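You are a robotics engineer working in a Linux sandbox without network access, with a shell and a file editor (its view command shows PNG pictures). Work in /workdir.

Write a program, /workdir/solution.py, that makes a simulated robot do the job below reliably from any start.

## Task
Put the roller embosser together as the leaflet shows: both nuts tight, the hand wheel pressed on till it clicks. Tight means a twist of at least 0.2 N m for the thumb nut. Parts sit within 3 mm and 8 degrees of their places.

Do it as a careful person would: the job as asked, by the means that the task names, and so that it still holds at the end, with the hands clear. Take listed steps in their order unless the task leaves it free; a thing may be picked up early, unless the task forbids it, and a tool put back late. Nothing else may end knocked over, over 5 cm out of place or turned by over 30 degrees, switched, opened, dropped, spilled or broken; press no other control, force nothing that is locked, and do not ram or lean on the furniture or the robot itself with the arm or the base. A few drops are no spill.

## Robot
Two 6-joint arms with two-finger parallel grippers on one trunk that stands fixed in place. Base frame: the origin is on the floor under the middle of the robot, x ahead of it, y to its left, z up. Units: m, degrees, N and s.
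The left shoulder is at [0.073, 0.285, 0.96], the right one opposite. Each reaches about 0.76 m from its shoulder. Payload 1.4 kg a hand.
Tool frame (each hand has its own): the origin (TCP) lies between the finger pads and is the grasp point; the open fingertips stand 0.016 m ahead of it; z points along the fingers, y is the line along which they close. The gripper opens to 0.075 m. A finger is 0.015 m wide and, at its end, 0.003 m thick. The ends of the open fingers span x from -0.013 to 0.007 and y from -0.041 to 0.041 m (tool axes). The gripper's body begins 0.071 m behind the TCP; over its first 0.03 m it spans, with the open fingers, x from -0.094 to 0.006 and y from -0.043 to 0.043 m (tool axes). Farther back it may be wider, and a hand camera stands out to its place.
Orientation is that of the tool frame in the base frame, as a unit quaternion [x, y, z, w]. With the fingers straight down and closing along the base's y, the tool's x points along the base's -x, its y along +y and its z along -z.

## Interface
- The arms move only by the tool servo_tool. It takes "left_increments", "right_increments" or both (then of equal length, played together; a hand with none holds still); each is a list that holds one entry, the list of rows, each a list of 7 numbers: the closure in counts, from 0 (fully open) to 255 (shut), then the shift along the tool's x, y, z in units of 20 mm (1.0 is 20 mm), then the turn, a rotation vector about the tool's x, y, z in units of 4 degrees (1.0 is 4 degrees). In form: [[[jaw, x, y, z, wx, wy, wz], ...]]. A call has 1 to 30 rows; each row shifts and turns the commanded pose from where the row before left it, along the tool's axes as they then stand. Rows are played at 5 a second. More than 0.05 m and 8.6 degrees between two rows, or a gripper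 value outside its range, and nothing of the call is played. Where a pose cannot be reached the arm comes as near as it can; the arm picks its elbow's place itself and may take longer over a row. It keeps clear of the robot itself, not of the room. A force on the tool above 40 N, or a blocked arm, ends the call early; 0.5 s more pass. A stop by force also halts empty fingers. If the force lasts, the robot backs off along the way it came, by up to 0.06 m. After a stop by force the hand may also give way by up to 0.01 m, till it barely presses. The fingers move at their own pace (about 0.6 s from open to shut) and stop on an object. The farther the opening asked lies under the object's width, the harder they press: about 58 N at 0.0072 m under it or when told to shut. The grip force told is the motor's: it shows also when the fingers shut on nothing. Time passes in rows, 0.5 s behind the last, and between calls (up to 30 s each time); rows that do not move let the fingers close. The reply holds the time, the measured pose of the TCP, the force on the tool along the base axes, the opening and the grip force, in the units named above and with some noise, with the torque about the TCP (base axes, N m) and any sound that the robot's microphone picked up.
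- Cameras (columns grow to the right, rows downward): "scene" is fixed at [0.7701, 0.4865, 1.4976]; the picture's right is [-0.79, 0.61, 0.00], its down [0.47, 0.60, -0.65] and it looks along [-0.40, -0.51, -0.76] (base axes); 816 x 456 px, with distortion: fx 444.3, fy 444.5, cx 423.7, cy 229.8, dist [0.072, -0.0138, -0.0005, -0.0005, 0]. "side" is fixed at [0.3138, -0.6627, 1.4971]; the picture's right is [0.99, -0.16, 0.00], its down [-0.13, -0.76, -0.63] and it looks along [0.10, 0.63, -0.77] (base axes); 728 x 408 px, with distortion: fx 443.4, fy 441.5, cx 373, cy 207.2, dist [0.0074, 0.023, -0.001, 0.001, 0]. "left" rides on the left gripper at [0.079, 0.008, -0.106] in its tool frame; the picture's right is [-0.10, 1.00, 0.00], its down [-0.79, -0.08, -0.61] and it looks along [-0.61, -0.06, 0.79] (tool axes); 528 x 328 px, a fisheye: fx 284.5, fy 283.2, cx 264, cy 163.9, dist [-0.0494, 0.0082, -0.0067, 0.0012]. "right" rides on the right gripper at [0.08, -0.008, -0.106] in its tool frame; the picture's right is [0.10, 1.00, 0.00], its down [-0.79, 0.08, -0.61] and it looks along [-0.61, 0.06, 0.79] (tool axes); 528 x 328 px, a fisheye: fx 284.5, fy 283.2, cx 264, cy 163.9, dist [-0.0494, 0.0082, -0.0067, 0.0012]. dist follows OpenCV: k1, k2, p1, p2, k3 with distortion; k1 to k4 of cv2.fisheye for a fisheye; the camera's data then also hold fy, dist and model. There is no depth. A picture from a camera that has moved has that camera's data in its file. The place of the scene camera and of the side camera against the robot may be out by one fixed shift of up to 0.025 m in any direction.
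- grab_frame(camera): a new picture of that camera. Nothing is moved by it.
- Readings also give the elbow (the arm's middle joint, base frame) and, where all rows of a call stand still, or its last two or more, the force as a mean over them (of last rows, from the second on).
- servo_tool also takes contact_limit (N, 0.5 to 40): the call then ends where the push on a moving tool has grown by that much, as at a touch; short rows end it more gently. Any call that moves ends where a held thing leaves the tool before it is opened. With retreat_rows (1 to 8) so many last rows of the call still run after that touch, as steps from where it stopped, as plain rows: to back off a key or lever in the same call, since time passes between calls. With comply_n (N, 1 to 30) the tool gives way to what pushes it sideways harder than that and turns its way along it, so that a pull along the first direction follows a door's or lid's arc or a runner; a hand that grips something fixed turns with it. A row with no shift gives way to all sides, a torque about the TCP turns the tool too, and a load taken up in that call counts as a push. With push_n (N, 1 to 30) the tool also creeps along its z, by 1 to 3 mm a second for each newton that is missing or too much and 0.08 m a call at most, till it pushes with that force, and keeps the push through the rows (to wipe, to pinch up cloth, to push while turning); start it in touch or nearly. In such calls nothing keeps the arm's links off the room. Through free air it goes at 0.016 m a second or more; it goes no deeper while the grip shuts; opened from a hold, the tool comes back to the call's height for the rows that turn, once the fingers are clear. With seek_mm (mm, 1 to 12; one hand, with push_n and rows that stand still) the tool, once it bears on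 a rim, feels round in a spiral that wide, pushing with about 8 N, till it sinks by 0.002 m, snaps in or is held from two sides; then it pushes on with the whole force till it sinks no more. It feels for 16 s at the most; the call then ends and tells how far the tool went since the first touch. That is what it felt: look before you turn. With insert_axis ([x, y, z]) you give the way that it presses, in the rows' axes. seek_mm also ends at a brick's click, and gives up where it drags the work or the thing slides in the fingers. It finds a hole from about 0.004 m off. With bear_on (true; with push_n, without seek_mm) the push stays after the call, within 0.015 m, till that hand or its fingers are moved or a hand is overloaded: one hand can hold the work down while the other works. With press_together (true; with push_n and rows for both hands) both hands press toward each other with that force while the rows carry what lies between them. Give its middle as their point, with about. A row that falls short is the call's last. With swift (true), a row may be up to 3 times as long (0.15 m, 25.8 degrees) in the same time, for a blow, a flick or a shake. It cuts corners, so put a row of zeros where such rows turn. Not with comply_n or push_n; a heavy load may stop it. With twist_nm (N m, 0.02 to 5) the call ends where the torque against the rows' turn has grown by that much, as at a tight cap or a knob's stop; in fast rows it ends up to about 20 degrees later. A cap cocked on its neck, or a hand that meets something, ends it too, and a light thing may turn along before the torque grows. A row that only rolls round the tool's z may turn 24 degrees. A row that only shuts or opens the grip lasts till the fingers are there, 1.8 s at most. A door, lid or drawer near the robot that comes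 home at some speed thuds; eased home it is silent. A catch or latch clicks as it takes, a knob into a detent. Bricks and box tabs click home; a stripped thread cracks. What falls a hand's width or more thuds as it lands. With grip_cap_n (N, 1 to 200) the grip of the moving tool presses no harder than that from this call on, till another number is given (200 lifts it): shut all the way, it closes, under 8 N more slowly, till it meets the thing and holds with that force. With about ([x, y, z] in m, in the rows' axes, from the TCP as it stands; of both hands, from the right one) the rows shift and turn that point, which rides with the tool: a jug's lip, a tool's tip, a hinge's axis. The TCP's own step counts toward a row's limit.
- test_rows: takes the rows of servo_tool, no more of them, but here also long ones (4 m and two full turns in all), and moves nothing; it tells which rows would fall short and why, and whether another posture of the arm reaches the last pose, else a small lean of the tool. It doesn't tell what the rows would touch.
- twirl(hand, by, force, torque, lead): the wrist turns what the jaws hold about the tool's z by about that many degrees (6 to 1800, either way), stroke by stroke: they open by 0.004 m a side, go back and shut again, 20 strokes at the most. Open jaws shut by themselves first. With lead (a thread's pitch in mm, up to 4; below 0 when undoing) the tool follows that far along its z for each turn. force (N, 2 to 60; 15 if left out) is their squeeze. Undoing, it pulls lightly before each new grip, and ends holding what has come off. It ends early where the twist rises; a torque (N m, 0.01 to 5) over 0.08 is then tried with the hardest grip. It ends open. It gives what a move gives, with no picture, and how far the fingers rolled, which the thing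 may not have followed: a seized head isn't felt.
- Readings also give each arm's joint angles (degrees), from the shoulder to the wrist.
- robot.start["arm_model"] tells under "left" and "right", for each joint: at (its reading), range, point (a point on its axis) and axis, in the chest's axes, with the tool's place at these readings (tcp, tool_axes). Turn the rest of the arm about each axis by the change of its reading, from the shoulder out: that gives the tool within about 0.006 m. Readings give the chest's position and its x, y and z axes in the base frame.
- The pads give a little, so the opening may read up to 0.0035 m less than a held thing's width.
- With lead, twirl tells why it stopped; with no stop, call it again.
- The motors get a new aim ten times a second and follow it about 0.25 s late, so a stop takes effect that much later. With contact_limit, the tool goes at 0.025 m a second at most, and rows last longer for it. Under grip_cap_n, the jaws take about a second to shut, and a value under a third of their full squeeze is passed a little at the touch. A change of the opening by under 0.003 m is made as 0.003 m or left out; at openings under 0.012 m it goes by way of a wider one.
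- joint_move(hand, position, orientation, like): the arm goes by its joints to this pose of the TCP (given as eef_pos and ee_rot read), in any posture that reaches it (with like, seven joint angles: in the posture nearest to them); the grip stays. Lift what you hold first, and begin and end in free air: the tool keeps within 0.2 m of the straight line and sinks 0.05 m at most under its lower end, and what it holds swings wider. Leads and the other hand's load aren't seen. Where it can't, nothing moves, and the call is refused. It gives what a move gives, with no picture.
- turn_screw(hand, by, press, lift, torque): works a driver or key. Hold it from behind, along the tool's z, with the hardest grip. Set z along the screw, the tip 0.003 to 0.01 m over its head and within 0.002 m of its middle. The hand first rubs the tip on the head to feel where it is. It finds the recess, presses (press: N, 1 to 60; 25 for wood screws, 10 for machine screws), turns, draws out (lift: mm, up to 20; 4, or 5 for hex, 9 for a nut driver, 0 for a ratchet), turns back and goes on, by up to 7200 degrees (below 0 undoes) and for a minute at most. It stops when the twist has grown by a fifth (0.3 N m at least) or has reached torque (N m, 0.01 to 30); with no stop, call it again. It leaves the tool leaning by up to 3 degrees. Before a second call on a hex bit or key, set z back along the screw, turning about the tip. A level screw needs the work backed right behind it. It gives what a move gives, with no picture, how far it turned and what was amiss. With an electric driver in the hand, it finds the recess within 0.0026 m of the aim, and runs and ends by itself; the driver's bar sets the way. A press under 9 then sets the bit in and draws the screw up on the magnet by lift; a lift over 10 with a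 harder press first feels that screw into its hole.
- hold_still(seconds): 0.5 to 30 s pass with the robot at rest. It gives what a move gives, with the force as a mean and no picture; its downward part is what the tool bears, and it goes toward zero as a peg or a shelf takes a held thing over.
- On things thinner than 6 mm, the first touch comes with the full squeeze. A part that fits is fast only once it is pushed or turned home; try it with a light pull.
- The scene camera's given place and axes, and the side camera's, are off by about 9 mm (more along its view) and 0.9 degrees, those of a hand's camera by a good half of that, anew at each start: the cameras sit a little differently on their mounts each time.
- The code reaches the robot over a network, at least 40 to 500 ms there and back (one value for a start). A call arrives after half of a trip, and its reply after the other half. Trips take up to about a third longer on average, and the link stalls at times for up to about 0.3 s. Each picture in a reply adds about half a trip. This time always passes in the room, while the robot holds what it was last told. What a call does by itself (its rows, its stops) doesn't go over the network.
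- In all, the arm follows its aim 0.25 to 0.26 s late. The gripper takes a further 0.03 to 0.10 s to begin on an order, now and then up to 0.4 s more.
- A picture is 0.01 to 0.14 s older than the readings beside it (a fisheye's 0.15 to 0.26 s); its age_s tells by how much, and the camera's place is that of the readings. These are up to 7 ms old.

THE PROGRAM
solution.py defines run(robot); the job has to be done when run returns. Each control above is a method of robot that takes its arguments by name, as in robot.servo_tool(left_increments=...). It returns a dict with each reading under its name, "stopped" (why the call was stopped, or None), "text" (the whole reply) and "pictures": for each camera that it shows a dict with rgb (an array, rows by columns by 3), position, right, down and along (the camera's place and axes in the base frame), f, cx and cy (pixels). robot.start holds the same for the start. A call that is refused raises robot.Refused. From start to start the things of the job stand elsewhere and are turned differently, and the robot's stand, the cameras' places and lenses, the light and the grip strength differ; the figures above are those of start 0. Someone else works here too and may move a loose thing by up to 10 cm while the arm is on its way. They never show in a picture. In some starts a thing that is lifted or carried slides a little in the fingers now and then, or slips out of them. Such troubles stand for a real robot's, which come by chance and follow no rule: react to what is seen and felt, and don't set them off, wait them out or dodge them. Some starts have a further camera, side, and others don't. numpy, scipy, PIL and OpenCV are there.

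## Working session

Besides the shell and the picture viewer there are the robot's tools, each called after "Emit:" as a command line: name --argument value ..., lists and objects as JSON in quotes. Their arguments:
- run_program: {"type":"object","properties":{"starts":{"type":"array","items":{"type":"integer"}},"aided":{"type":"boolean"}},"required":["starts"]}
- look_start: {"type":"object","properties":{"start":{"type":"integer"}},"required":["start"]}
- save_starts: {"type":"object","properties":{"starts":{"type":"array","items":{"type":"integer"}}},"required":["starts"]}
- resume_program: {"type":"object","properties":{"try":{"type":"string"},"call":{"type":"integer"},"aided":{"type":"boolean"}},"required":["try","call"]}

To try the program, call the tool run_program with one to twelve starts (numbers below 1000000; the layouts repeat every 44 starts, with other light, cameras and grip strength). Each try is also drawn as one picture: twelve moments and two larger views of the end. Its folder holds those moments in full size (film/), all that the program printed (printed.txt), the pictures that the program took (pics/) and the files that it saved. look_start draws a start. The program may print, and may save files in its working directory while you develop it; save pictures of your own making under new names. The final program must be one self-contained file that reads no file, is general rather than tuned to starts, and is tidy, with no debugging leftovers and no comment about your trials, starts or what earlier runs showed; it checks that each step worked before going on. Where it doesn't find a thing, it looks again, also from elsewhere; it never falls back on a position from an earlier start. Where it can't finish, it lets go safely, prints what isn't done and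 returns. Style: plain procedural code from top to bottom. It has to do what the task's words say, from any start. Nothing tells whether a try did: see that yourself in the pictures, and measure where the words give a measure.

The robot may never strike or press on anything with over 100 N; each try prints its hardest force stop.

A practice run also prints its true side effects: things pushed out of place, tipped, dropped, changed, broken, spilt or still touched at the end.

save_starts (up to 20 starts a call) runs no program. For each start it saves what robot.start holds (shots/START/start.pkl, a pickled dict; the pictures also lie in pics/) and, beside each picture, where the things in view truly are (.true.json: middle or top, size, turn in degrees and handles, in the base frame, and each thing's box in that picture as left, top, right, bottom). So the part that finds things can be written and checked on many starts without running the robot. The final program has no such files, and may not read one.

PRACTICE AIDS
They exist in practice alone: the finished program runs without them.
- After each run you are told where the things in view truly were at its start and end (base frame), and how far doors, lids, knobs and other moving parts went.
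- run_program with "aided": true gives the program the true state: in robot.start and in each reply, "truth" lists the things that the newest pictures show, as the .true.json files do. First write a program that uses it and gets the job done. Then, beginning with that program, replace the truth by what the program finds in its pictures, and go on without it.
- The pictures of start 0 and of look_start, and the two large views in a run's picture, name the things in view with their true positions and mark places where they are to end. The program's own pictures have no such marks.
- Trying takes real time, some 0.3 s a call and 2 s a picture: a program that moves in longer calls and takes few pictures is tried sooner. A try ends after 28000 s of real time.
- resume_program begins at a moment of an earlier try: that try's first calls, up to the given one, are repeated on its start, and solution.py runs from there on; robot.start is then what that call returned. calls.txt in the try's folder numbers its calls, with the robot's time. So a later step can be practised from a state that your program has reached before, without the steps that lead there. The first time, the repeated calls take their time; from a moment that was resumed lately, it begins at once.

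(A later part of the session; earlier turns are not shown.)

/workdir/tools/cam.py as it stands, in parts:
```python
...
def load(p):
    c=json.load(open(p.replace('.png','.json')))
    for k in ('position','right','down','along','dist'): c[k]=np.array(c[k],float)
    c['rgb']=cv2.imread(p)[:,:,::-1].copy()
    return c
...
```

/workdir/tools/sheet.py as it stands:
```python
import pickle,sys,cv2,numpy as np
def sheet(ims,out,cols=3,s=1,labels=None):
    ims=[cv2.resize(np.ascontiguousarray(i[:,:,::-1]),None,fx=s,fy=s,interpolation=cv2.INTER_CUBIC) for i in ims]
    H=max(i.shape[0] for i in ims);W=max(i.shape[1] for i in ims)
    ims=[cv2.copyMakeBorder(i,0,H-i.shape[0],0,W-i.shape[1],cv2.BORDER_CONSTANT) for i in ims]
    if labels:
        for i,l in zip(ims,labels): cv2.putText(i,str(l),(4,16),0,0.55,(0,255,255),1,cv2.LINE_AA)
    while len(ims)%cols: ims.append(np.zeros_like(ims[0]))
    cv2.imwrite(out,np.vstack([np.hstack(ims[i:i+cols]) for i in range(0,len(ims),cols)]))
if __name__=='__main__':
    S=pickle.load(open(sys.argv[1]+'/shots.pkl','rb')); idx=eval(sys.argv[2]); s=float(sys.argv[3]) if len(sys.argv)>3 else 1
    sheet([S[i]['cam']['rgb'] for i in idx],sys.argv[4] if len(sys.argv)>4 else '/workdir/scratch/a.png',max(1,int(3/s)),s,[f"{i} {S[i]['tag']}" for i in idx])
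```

View /workdir/scratch/a.png

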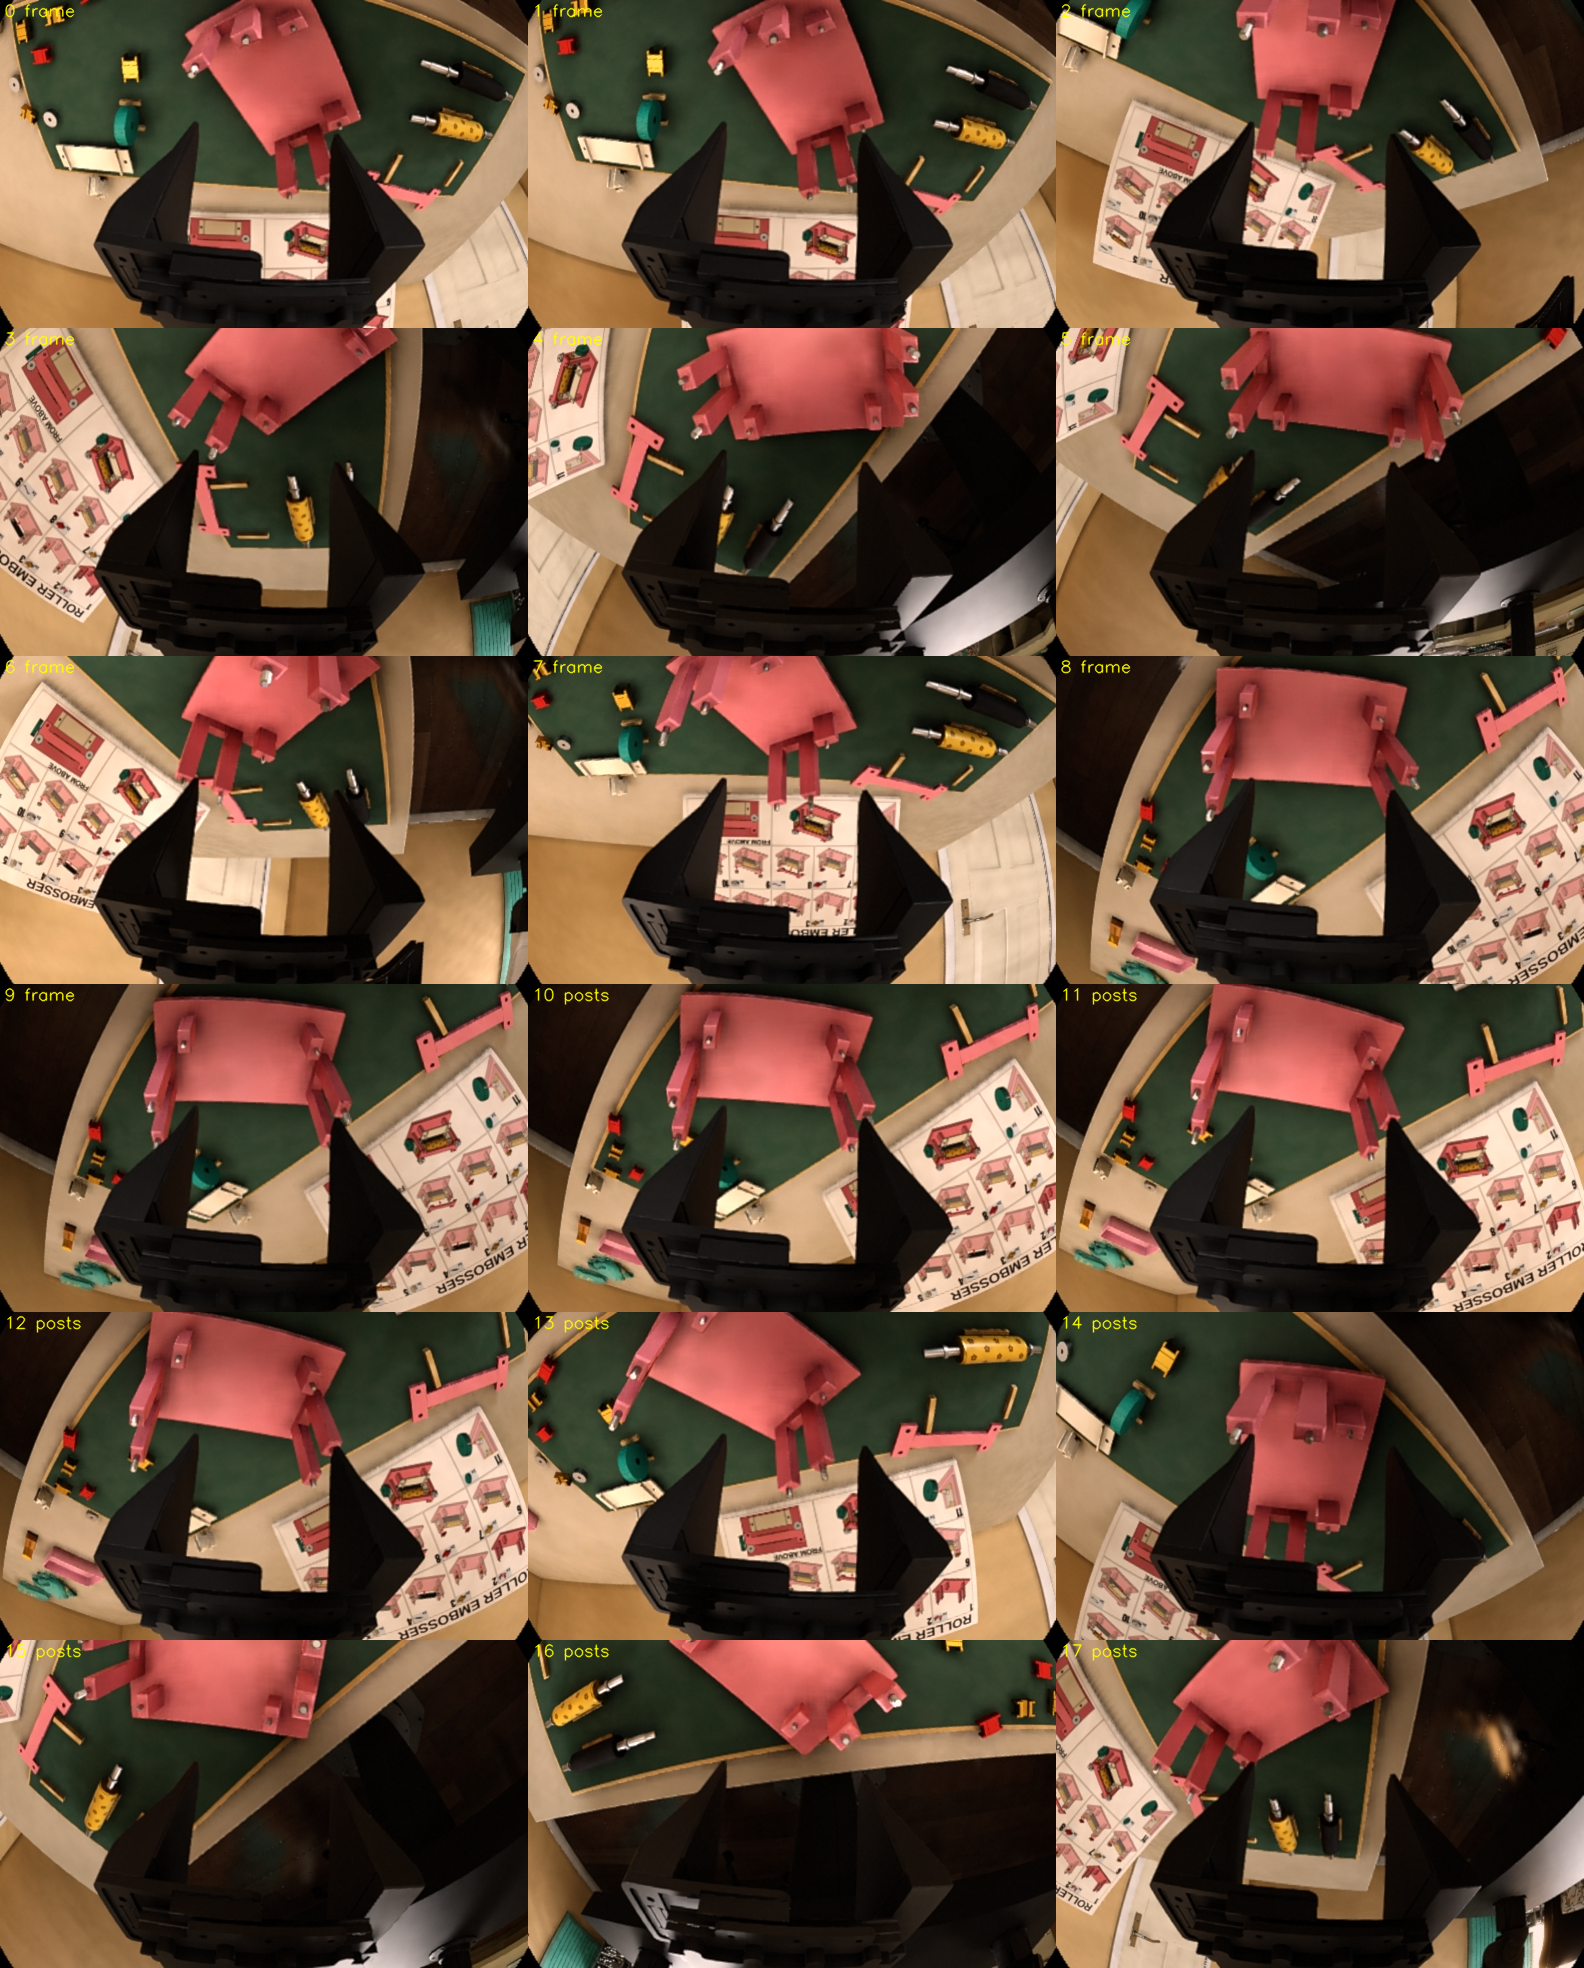

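```bash
cd /workdir; D=runs/007_start0; python3 tools/sheet.py $D "range(18,39)" 1 scratch/a.png;  python3 tools/sheet.py $D "[39,40,43,44,45,46,47,48,49,50,51,52,55,56,57,58]" 1 scratch/b.png; ls -la --time-style=full-iso $D | head; ls -la --time-style=full-iso $D/pics | sed -n '4p;$p'
```

```text
total 31848
drwxr-xr-x 4 agent agent     4096 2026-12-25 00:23:19.846483323 +0000 .
drwxr-xr-x 6 agent agent     4096 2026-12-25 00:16:51.574469132 +0000 ..
-rw-r--r-- 1 agent agent     4151 1970-01-01 00:00:00.000000000 +0000 calls.txt
drwxr-xr-x 2 agent agent     4096 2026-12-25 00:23:19.826483322 +0000 film
-rw-r--r-- 1 agent agent  1505399 1970-01-01 00:00:00.000000000 +0000 film.png
drwxr-xr-x 2 agent agent     4096 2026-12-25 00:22:49.783691521 +0000 pics
-rw-r--r-- 1 agent agent     4238 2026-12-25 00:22:31.160064831 +0000 printed.txt
-rw-r--r-- 1 agent agent 31067560 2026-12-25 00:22:49.814482225 +0000 shots.pkl
-rw-r--r-- 1 agent agent     1796 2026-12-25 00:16:51.582036691 +0000 solution.py
-rw-r--r-- 1 agent agent    276 1970-01-01 00:00:00.000000000 +0000 000_left.json
-rw-r--r-- 1 agent agent 212219 1970-01-01 00:00:00.000000000 +0000 219_left.png
```

View /workdir/scratch/a.png

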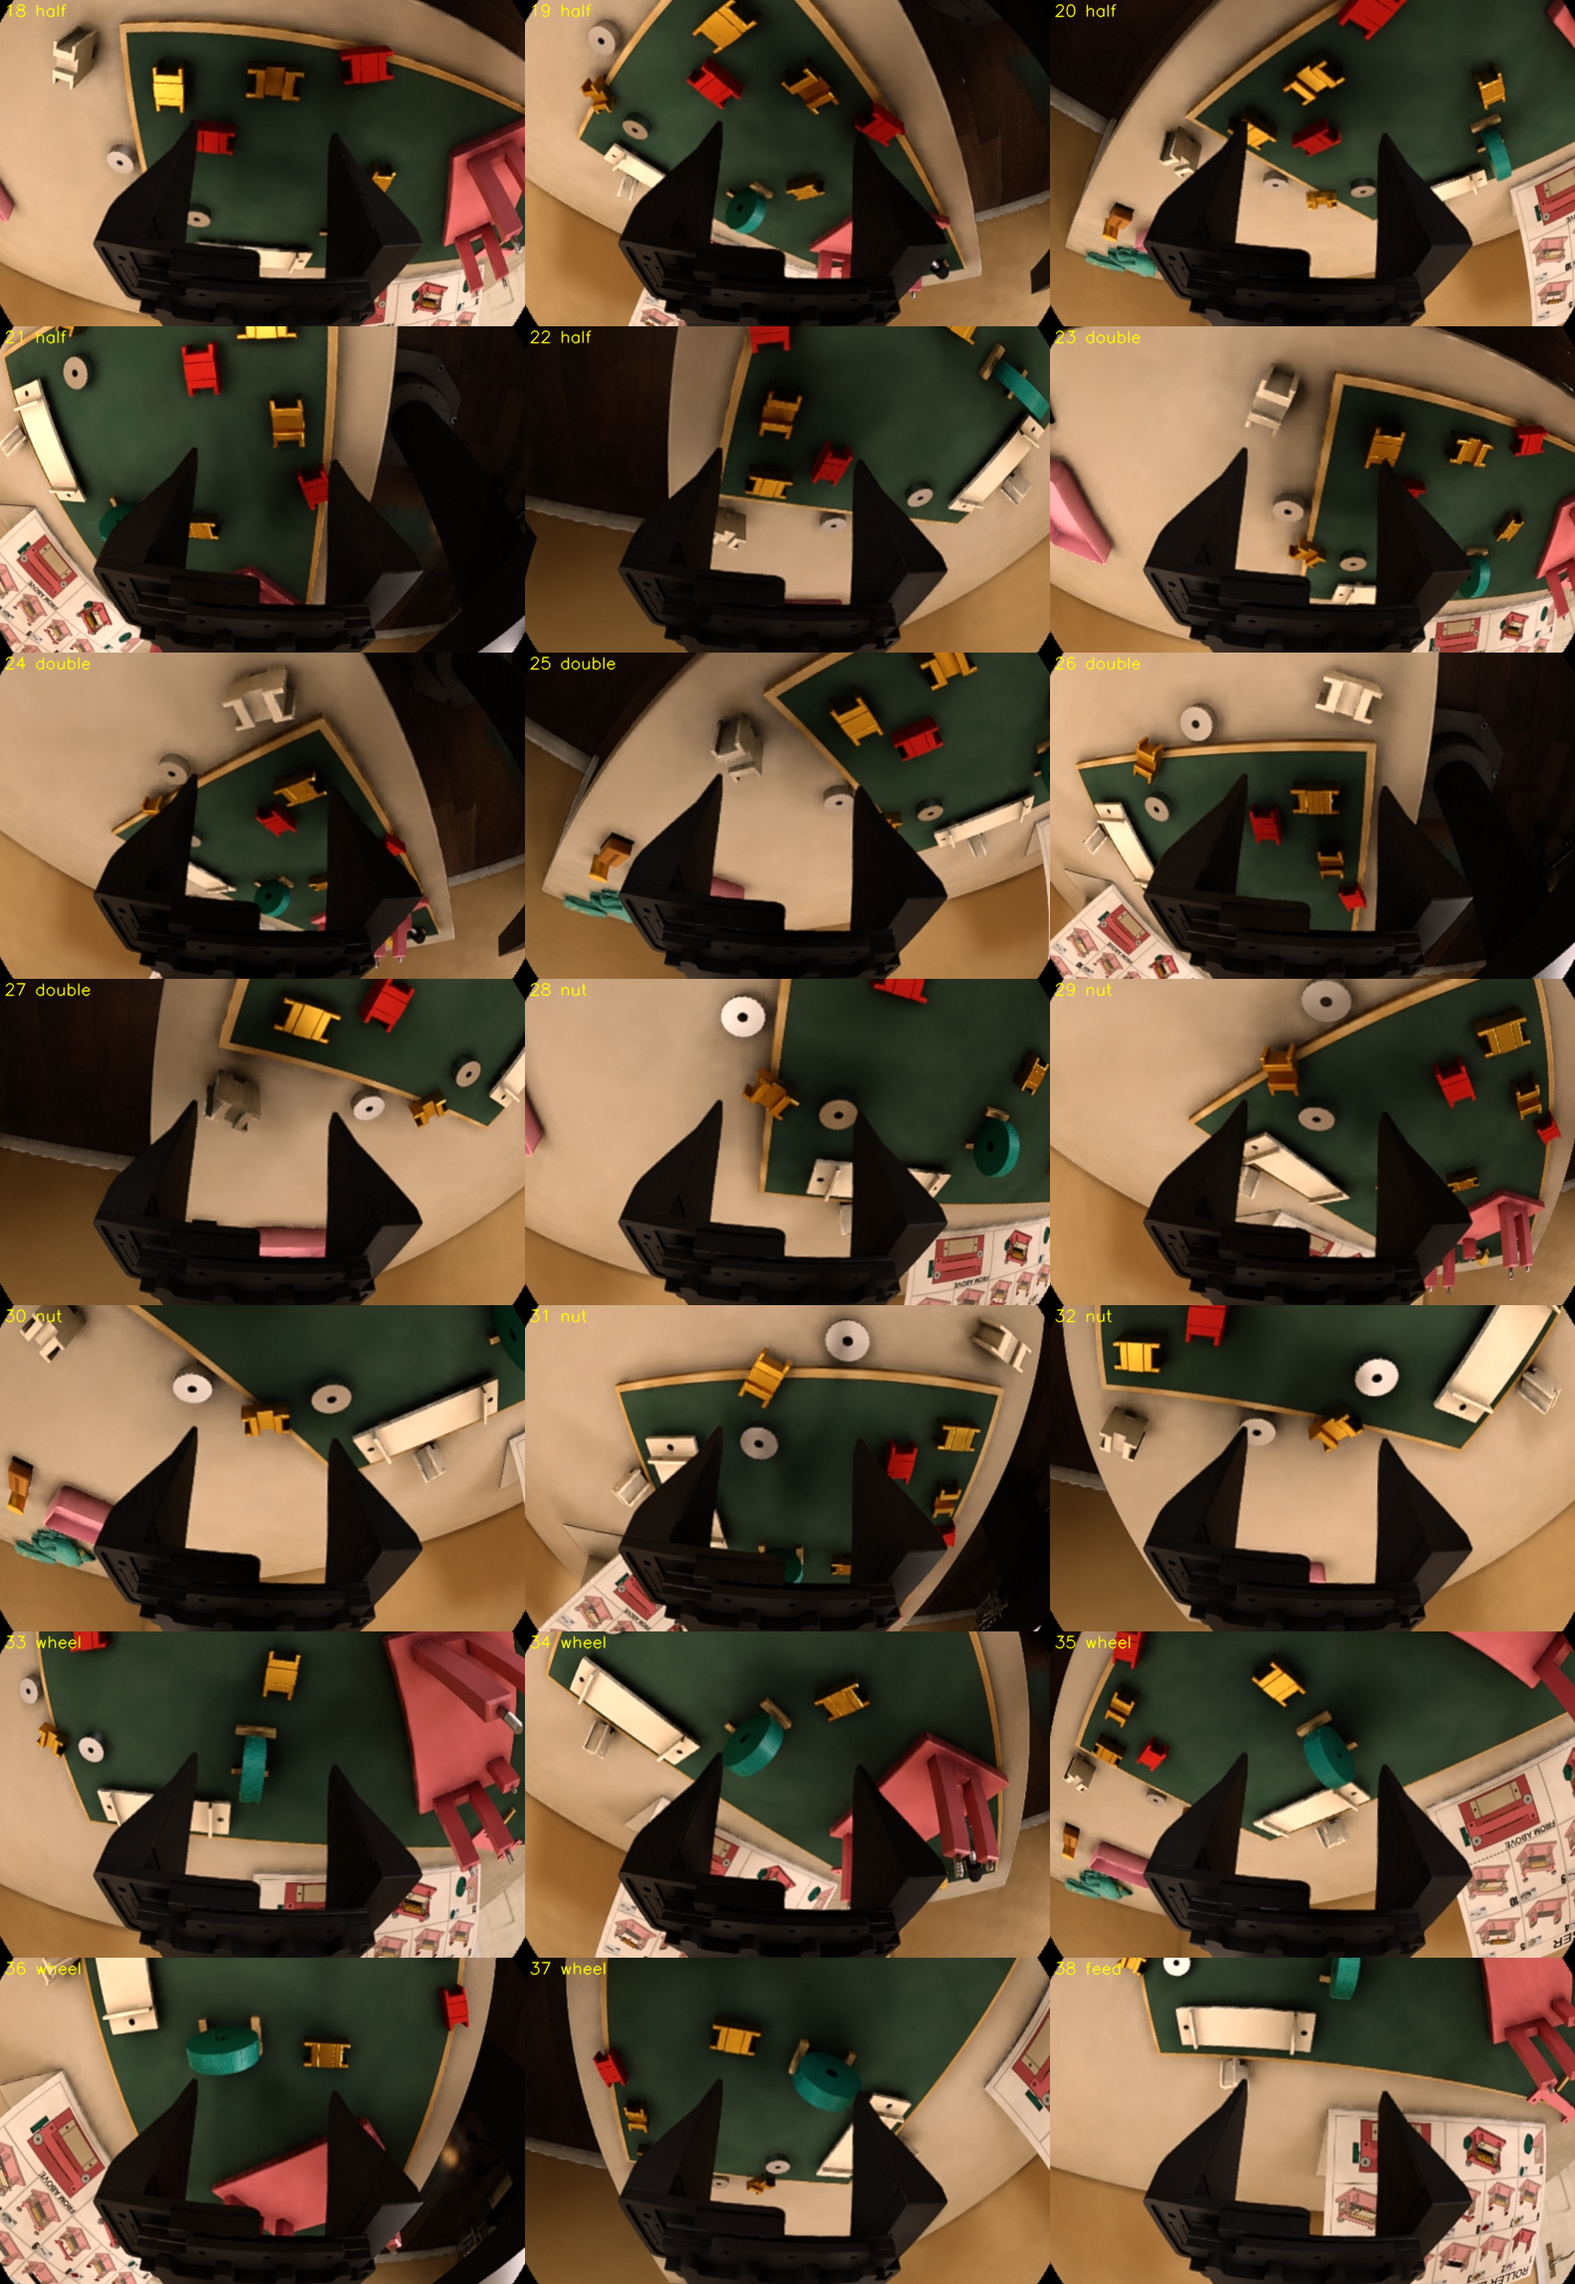

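View /workdir/scratch/b.png

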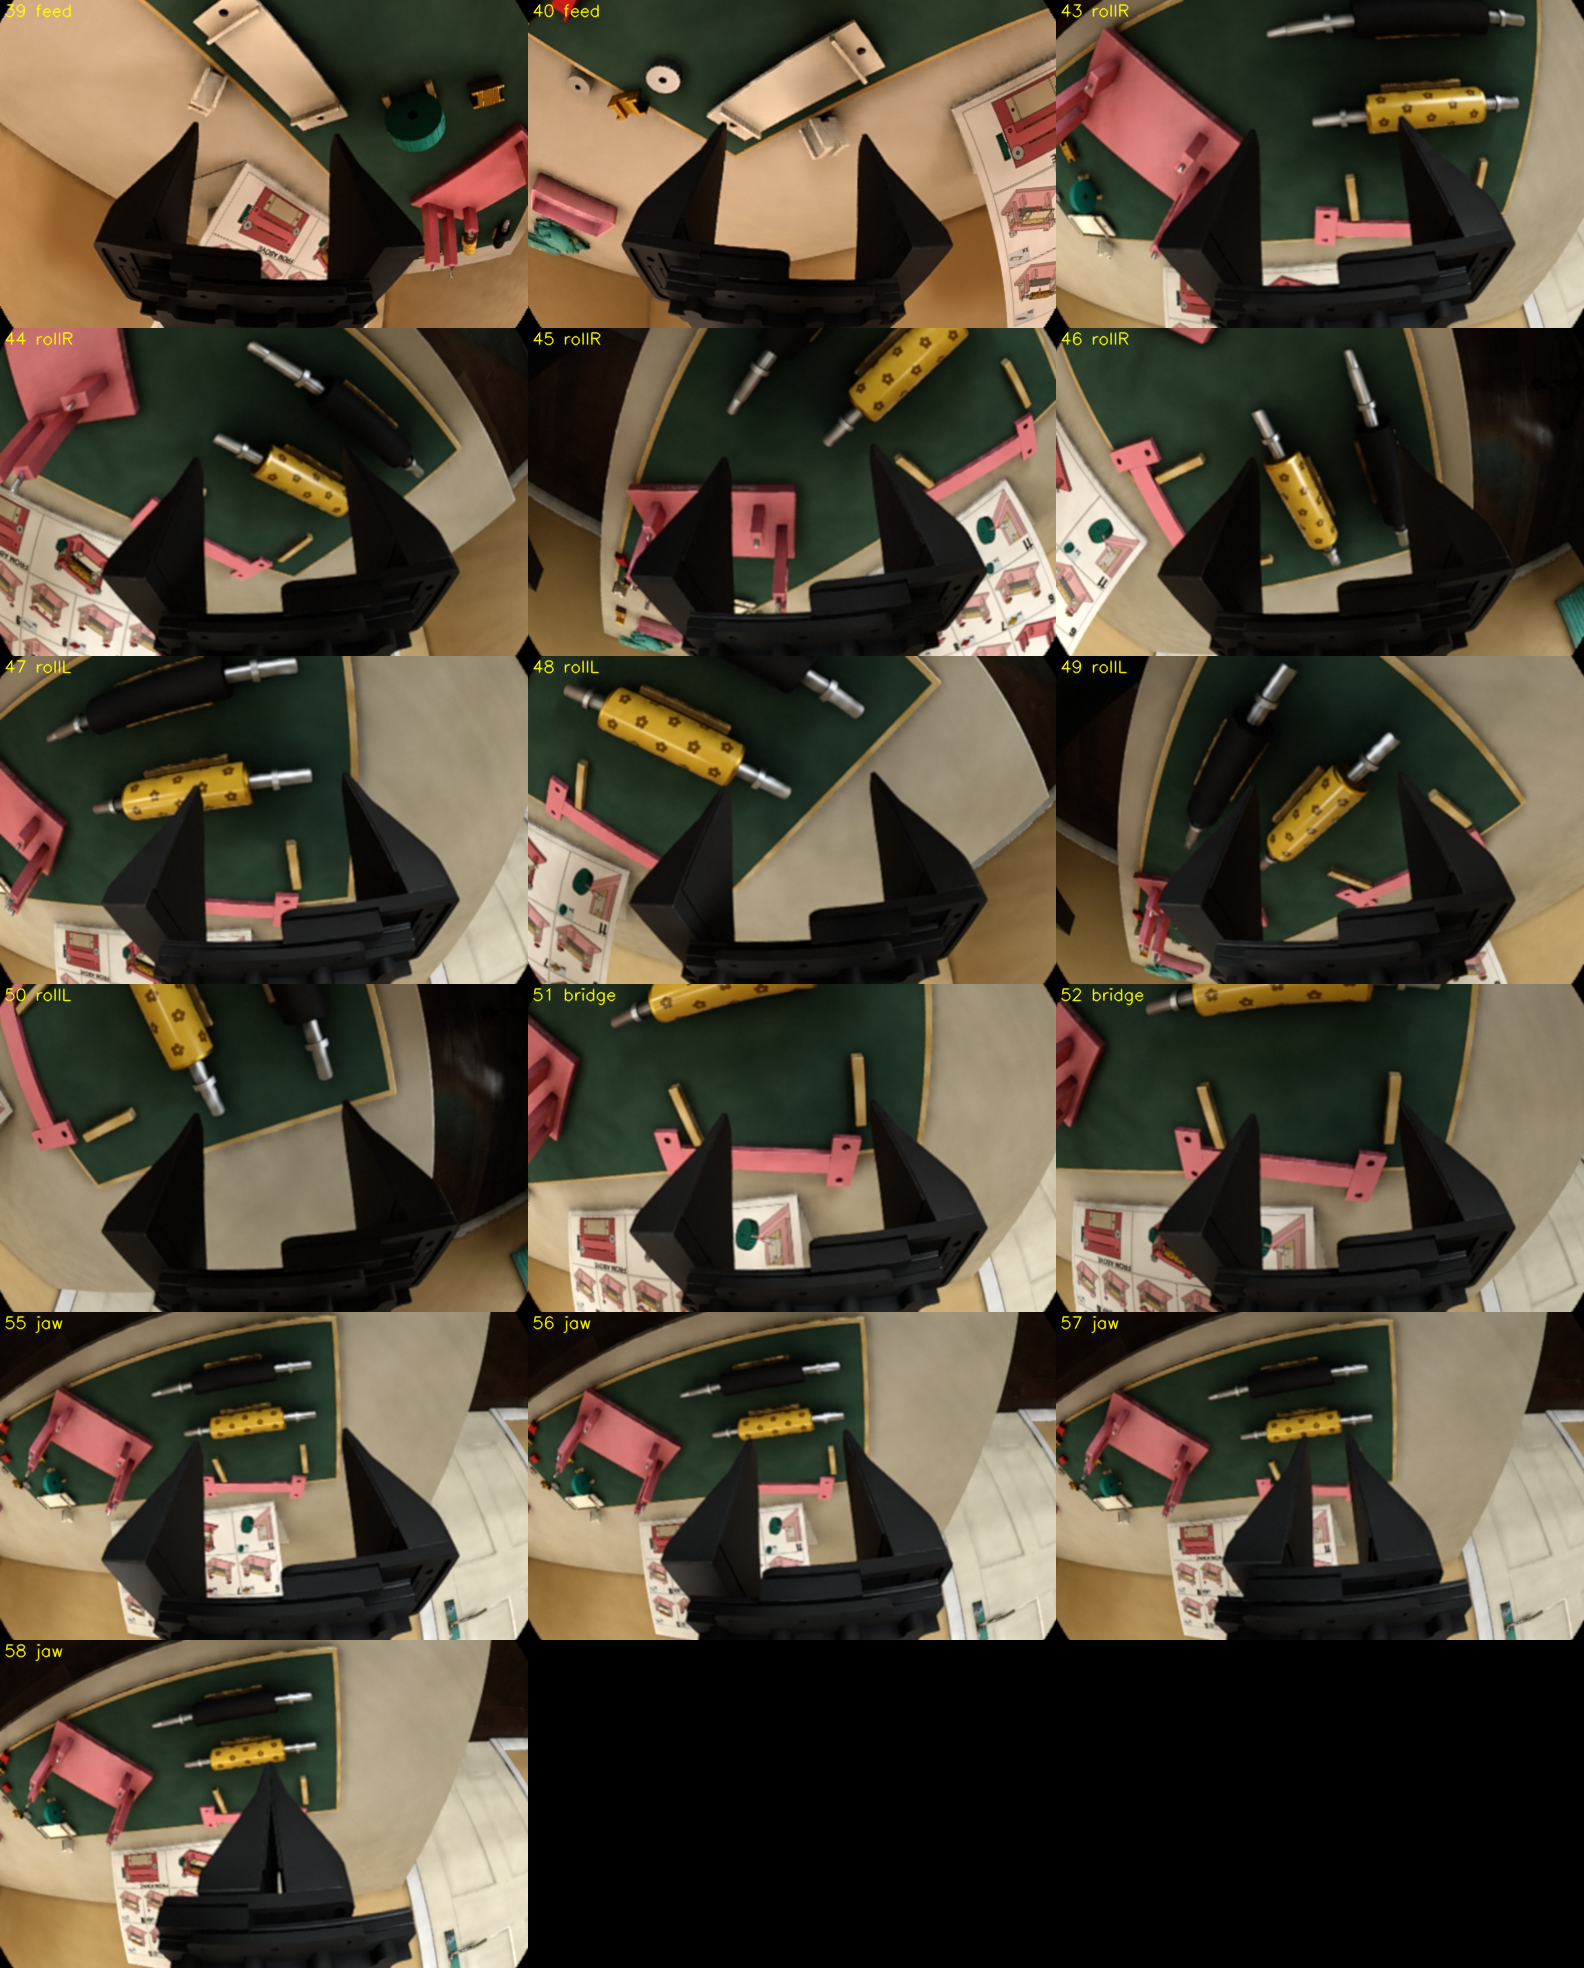

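```bash
cd /workdir; cat > tools/crop.py <<'E'
import pickle,sys,cv2,numpy as np
sys.path.insert(0,'/workdir/tools')
from sheet import sheet
def crop(im,x,y,w,h=None,gain=True):
    h=h or w
    im=cv2.copyMakeBorder(im,200,200,200,200,cv2.BORDER_CONSTANT)
    c=im[int(y-h/2)+200:int(y-h/2)+200+h,int(x-w/2)+200:int(x-w/2)+200+w].astype(float)
    if gain: c=255*(np.clip(c/np.percentile(c,99.7),0,1))**0.75
    return c.astype(np.uint8)
E
python3 - <<'E'
import sys; sys.path.insert(0,'tools')
from crop import *
S=pickle.load(open('runs/007_start0/shots.pkl','rb'))
L=[(18,277,84),(18,170,90),(18,369,66),(19,287,87),(20,265,82),(21,290,97),(21,202,44),(22,257,88),(26,300,45),(24,260,47),(27,235,120),(23,225,72),(25,215,93),(27,308,42),(28,248,116),(29,233,90),(31,243,73),(28,219,38),(30,44,28),(32,75,132)]
sheet([crop(S[i]['cam']['rgb'],x,y,80) for i,x,y in L],'scratch/a.png',4,5,[l[0] for l in L])
E
```

```text
(no output)
```

View /workdir/scratch/a.png

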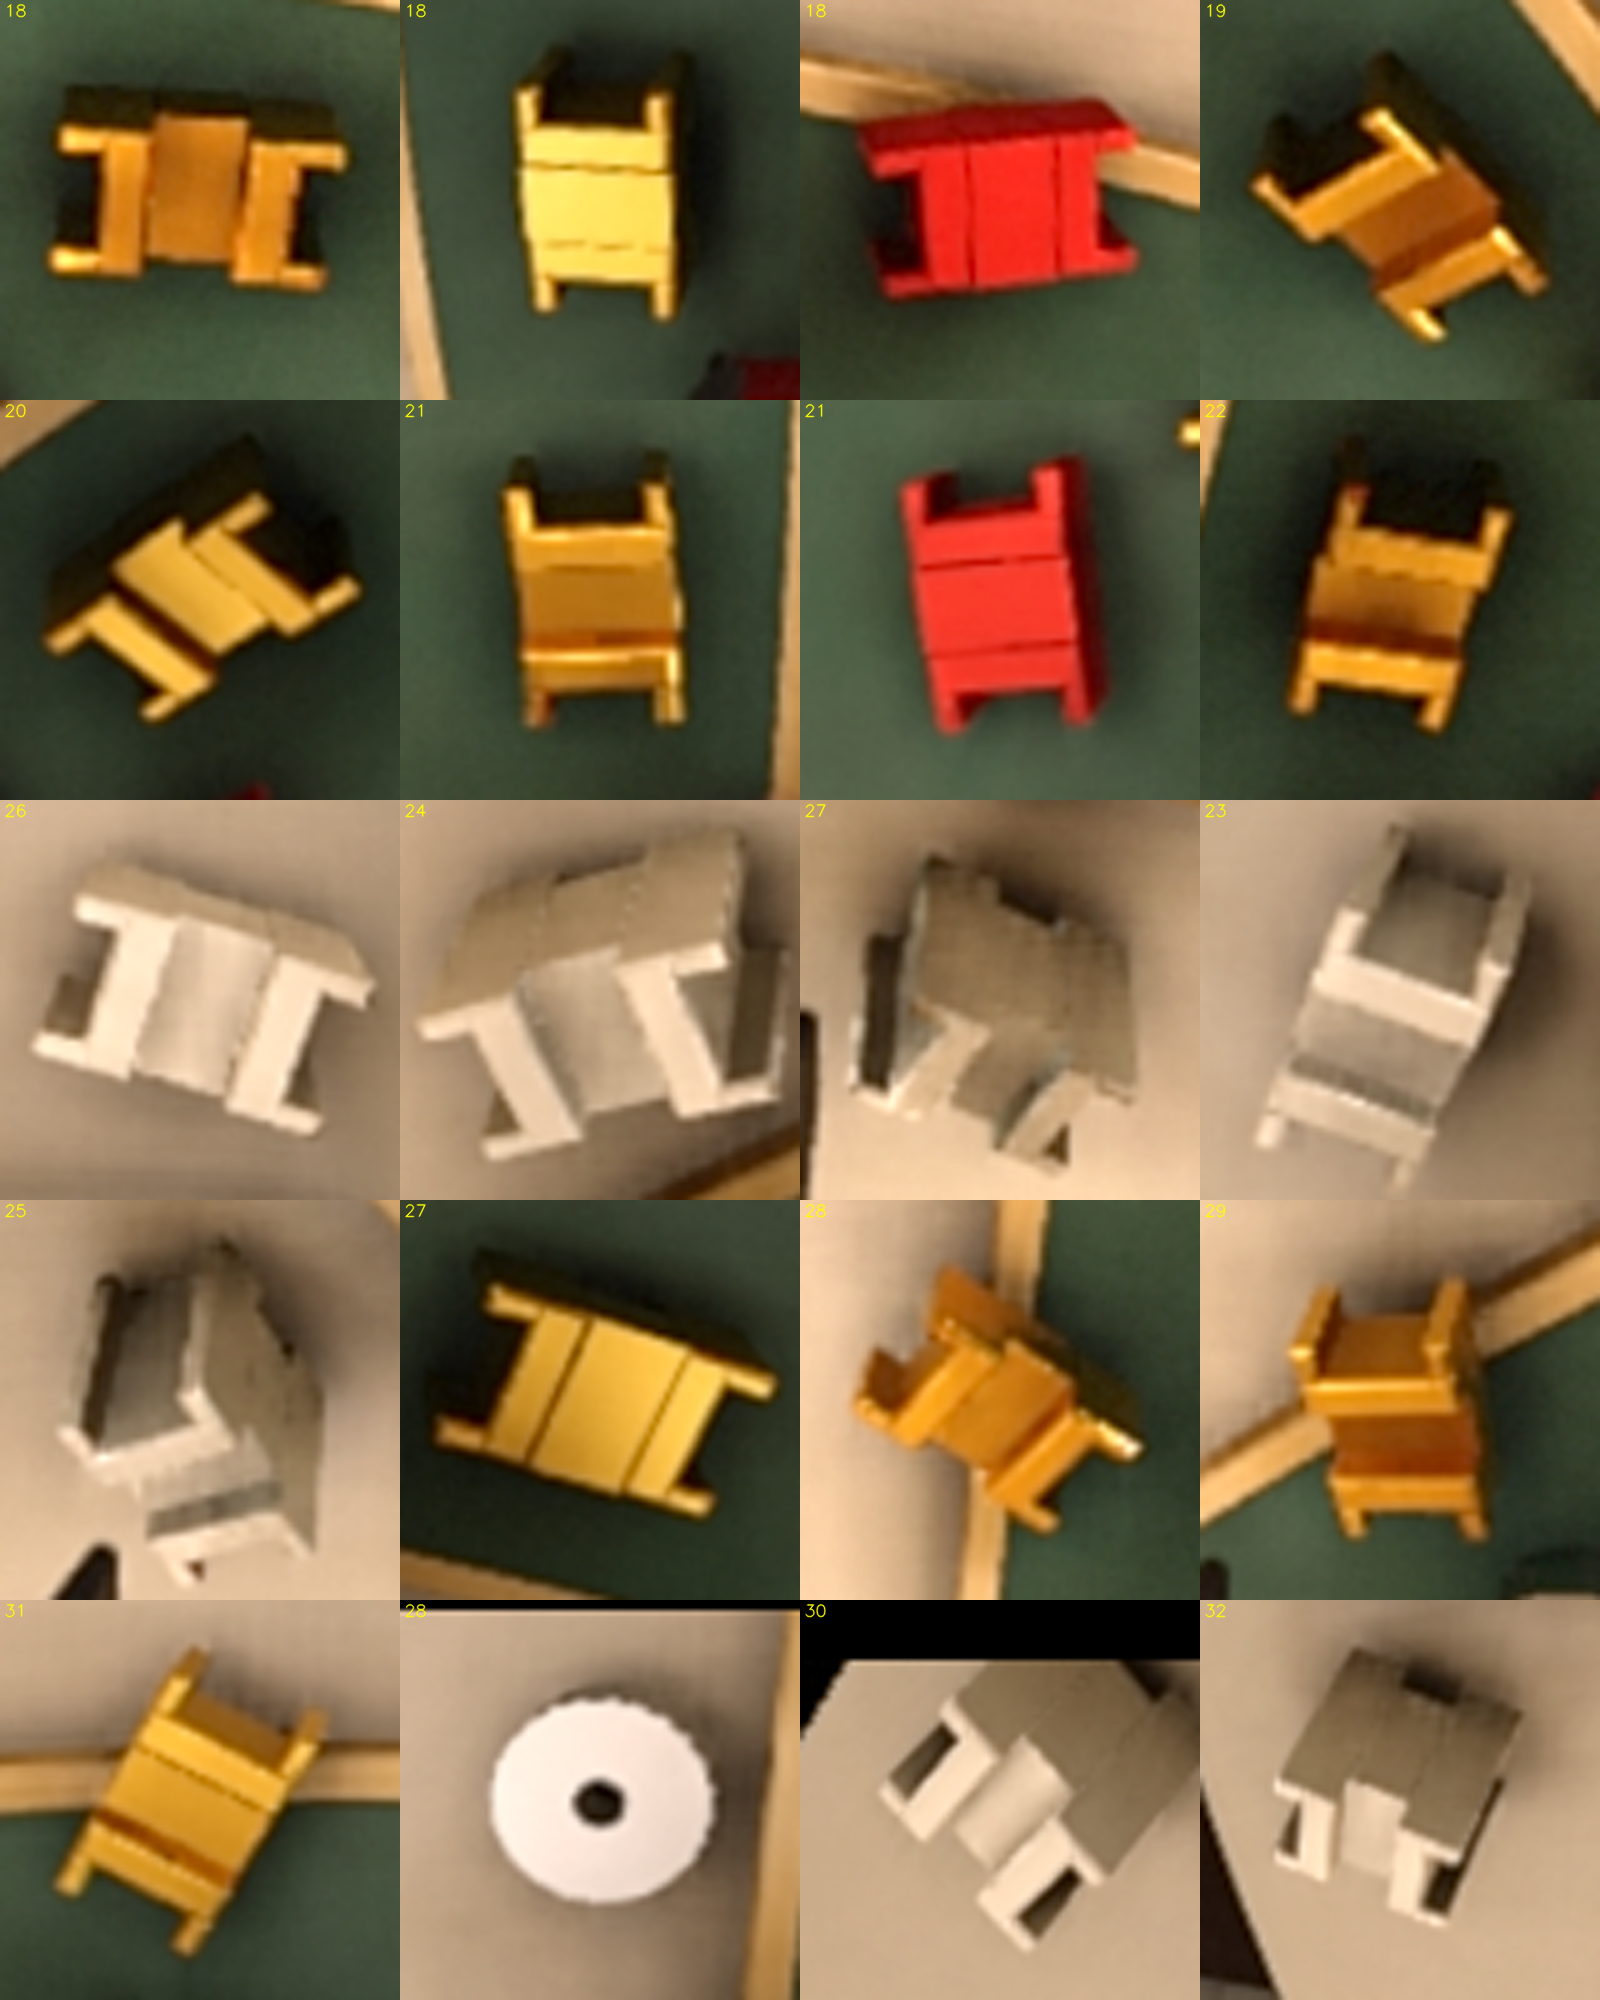

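```bash
cd /workdir; python3 - <<'E'
import sys; sys.path.insert(0,'tools')
from crop import *
S=pickle.load(open('runs/007_start0/shots.pkl','rb'))
L=[(2,260,85,200),(14,255,110,200),(8,245,85,220),(17,200,70,260),(16,320,70,130),(13,280,135,130),(33,470,110,200),(6,230,80,200),(7,200,80,200)]
sheet([cv2.resize(crop(S[i]['cam']['rgb'],x,y,w),(530,530),interpolation=cv2.INTER_CUBIC) for i,x,y,w in L],'scratch/a.png',3,1,[l[0] for l in L])
L=[(43,260,30,130),(44,290,50,130),(46,300,50,130),(45,220,60,130),(47,260,20,130),(48,230,110,130),(39,270,65,170),(40,270,85,190),(38,195,70,160),(39,415,115,90),(37,305,120,90),(36,225,90,100)]
sheet([cv2.resize(crop(S[i]['cam']['rgb'],x,y,w),(400,400),interpolation=cv2.INTER_CUBIC) for i,x,y,w in L],'scratch/b.png',4,1,[l[0] for l in L])
E
```

```text
(no output)
```

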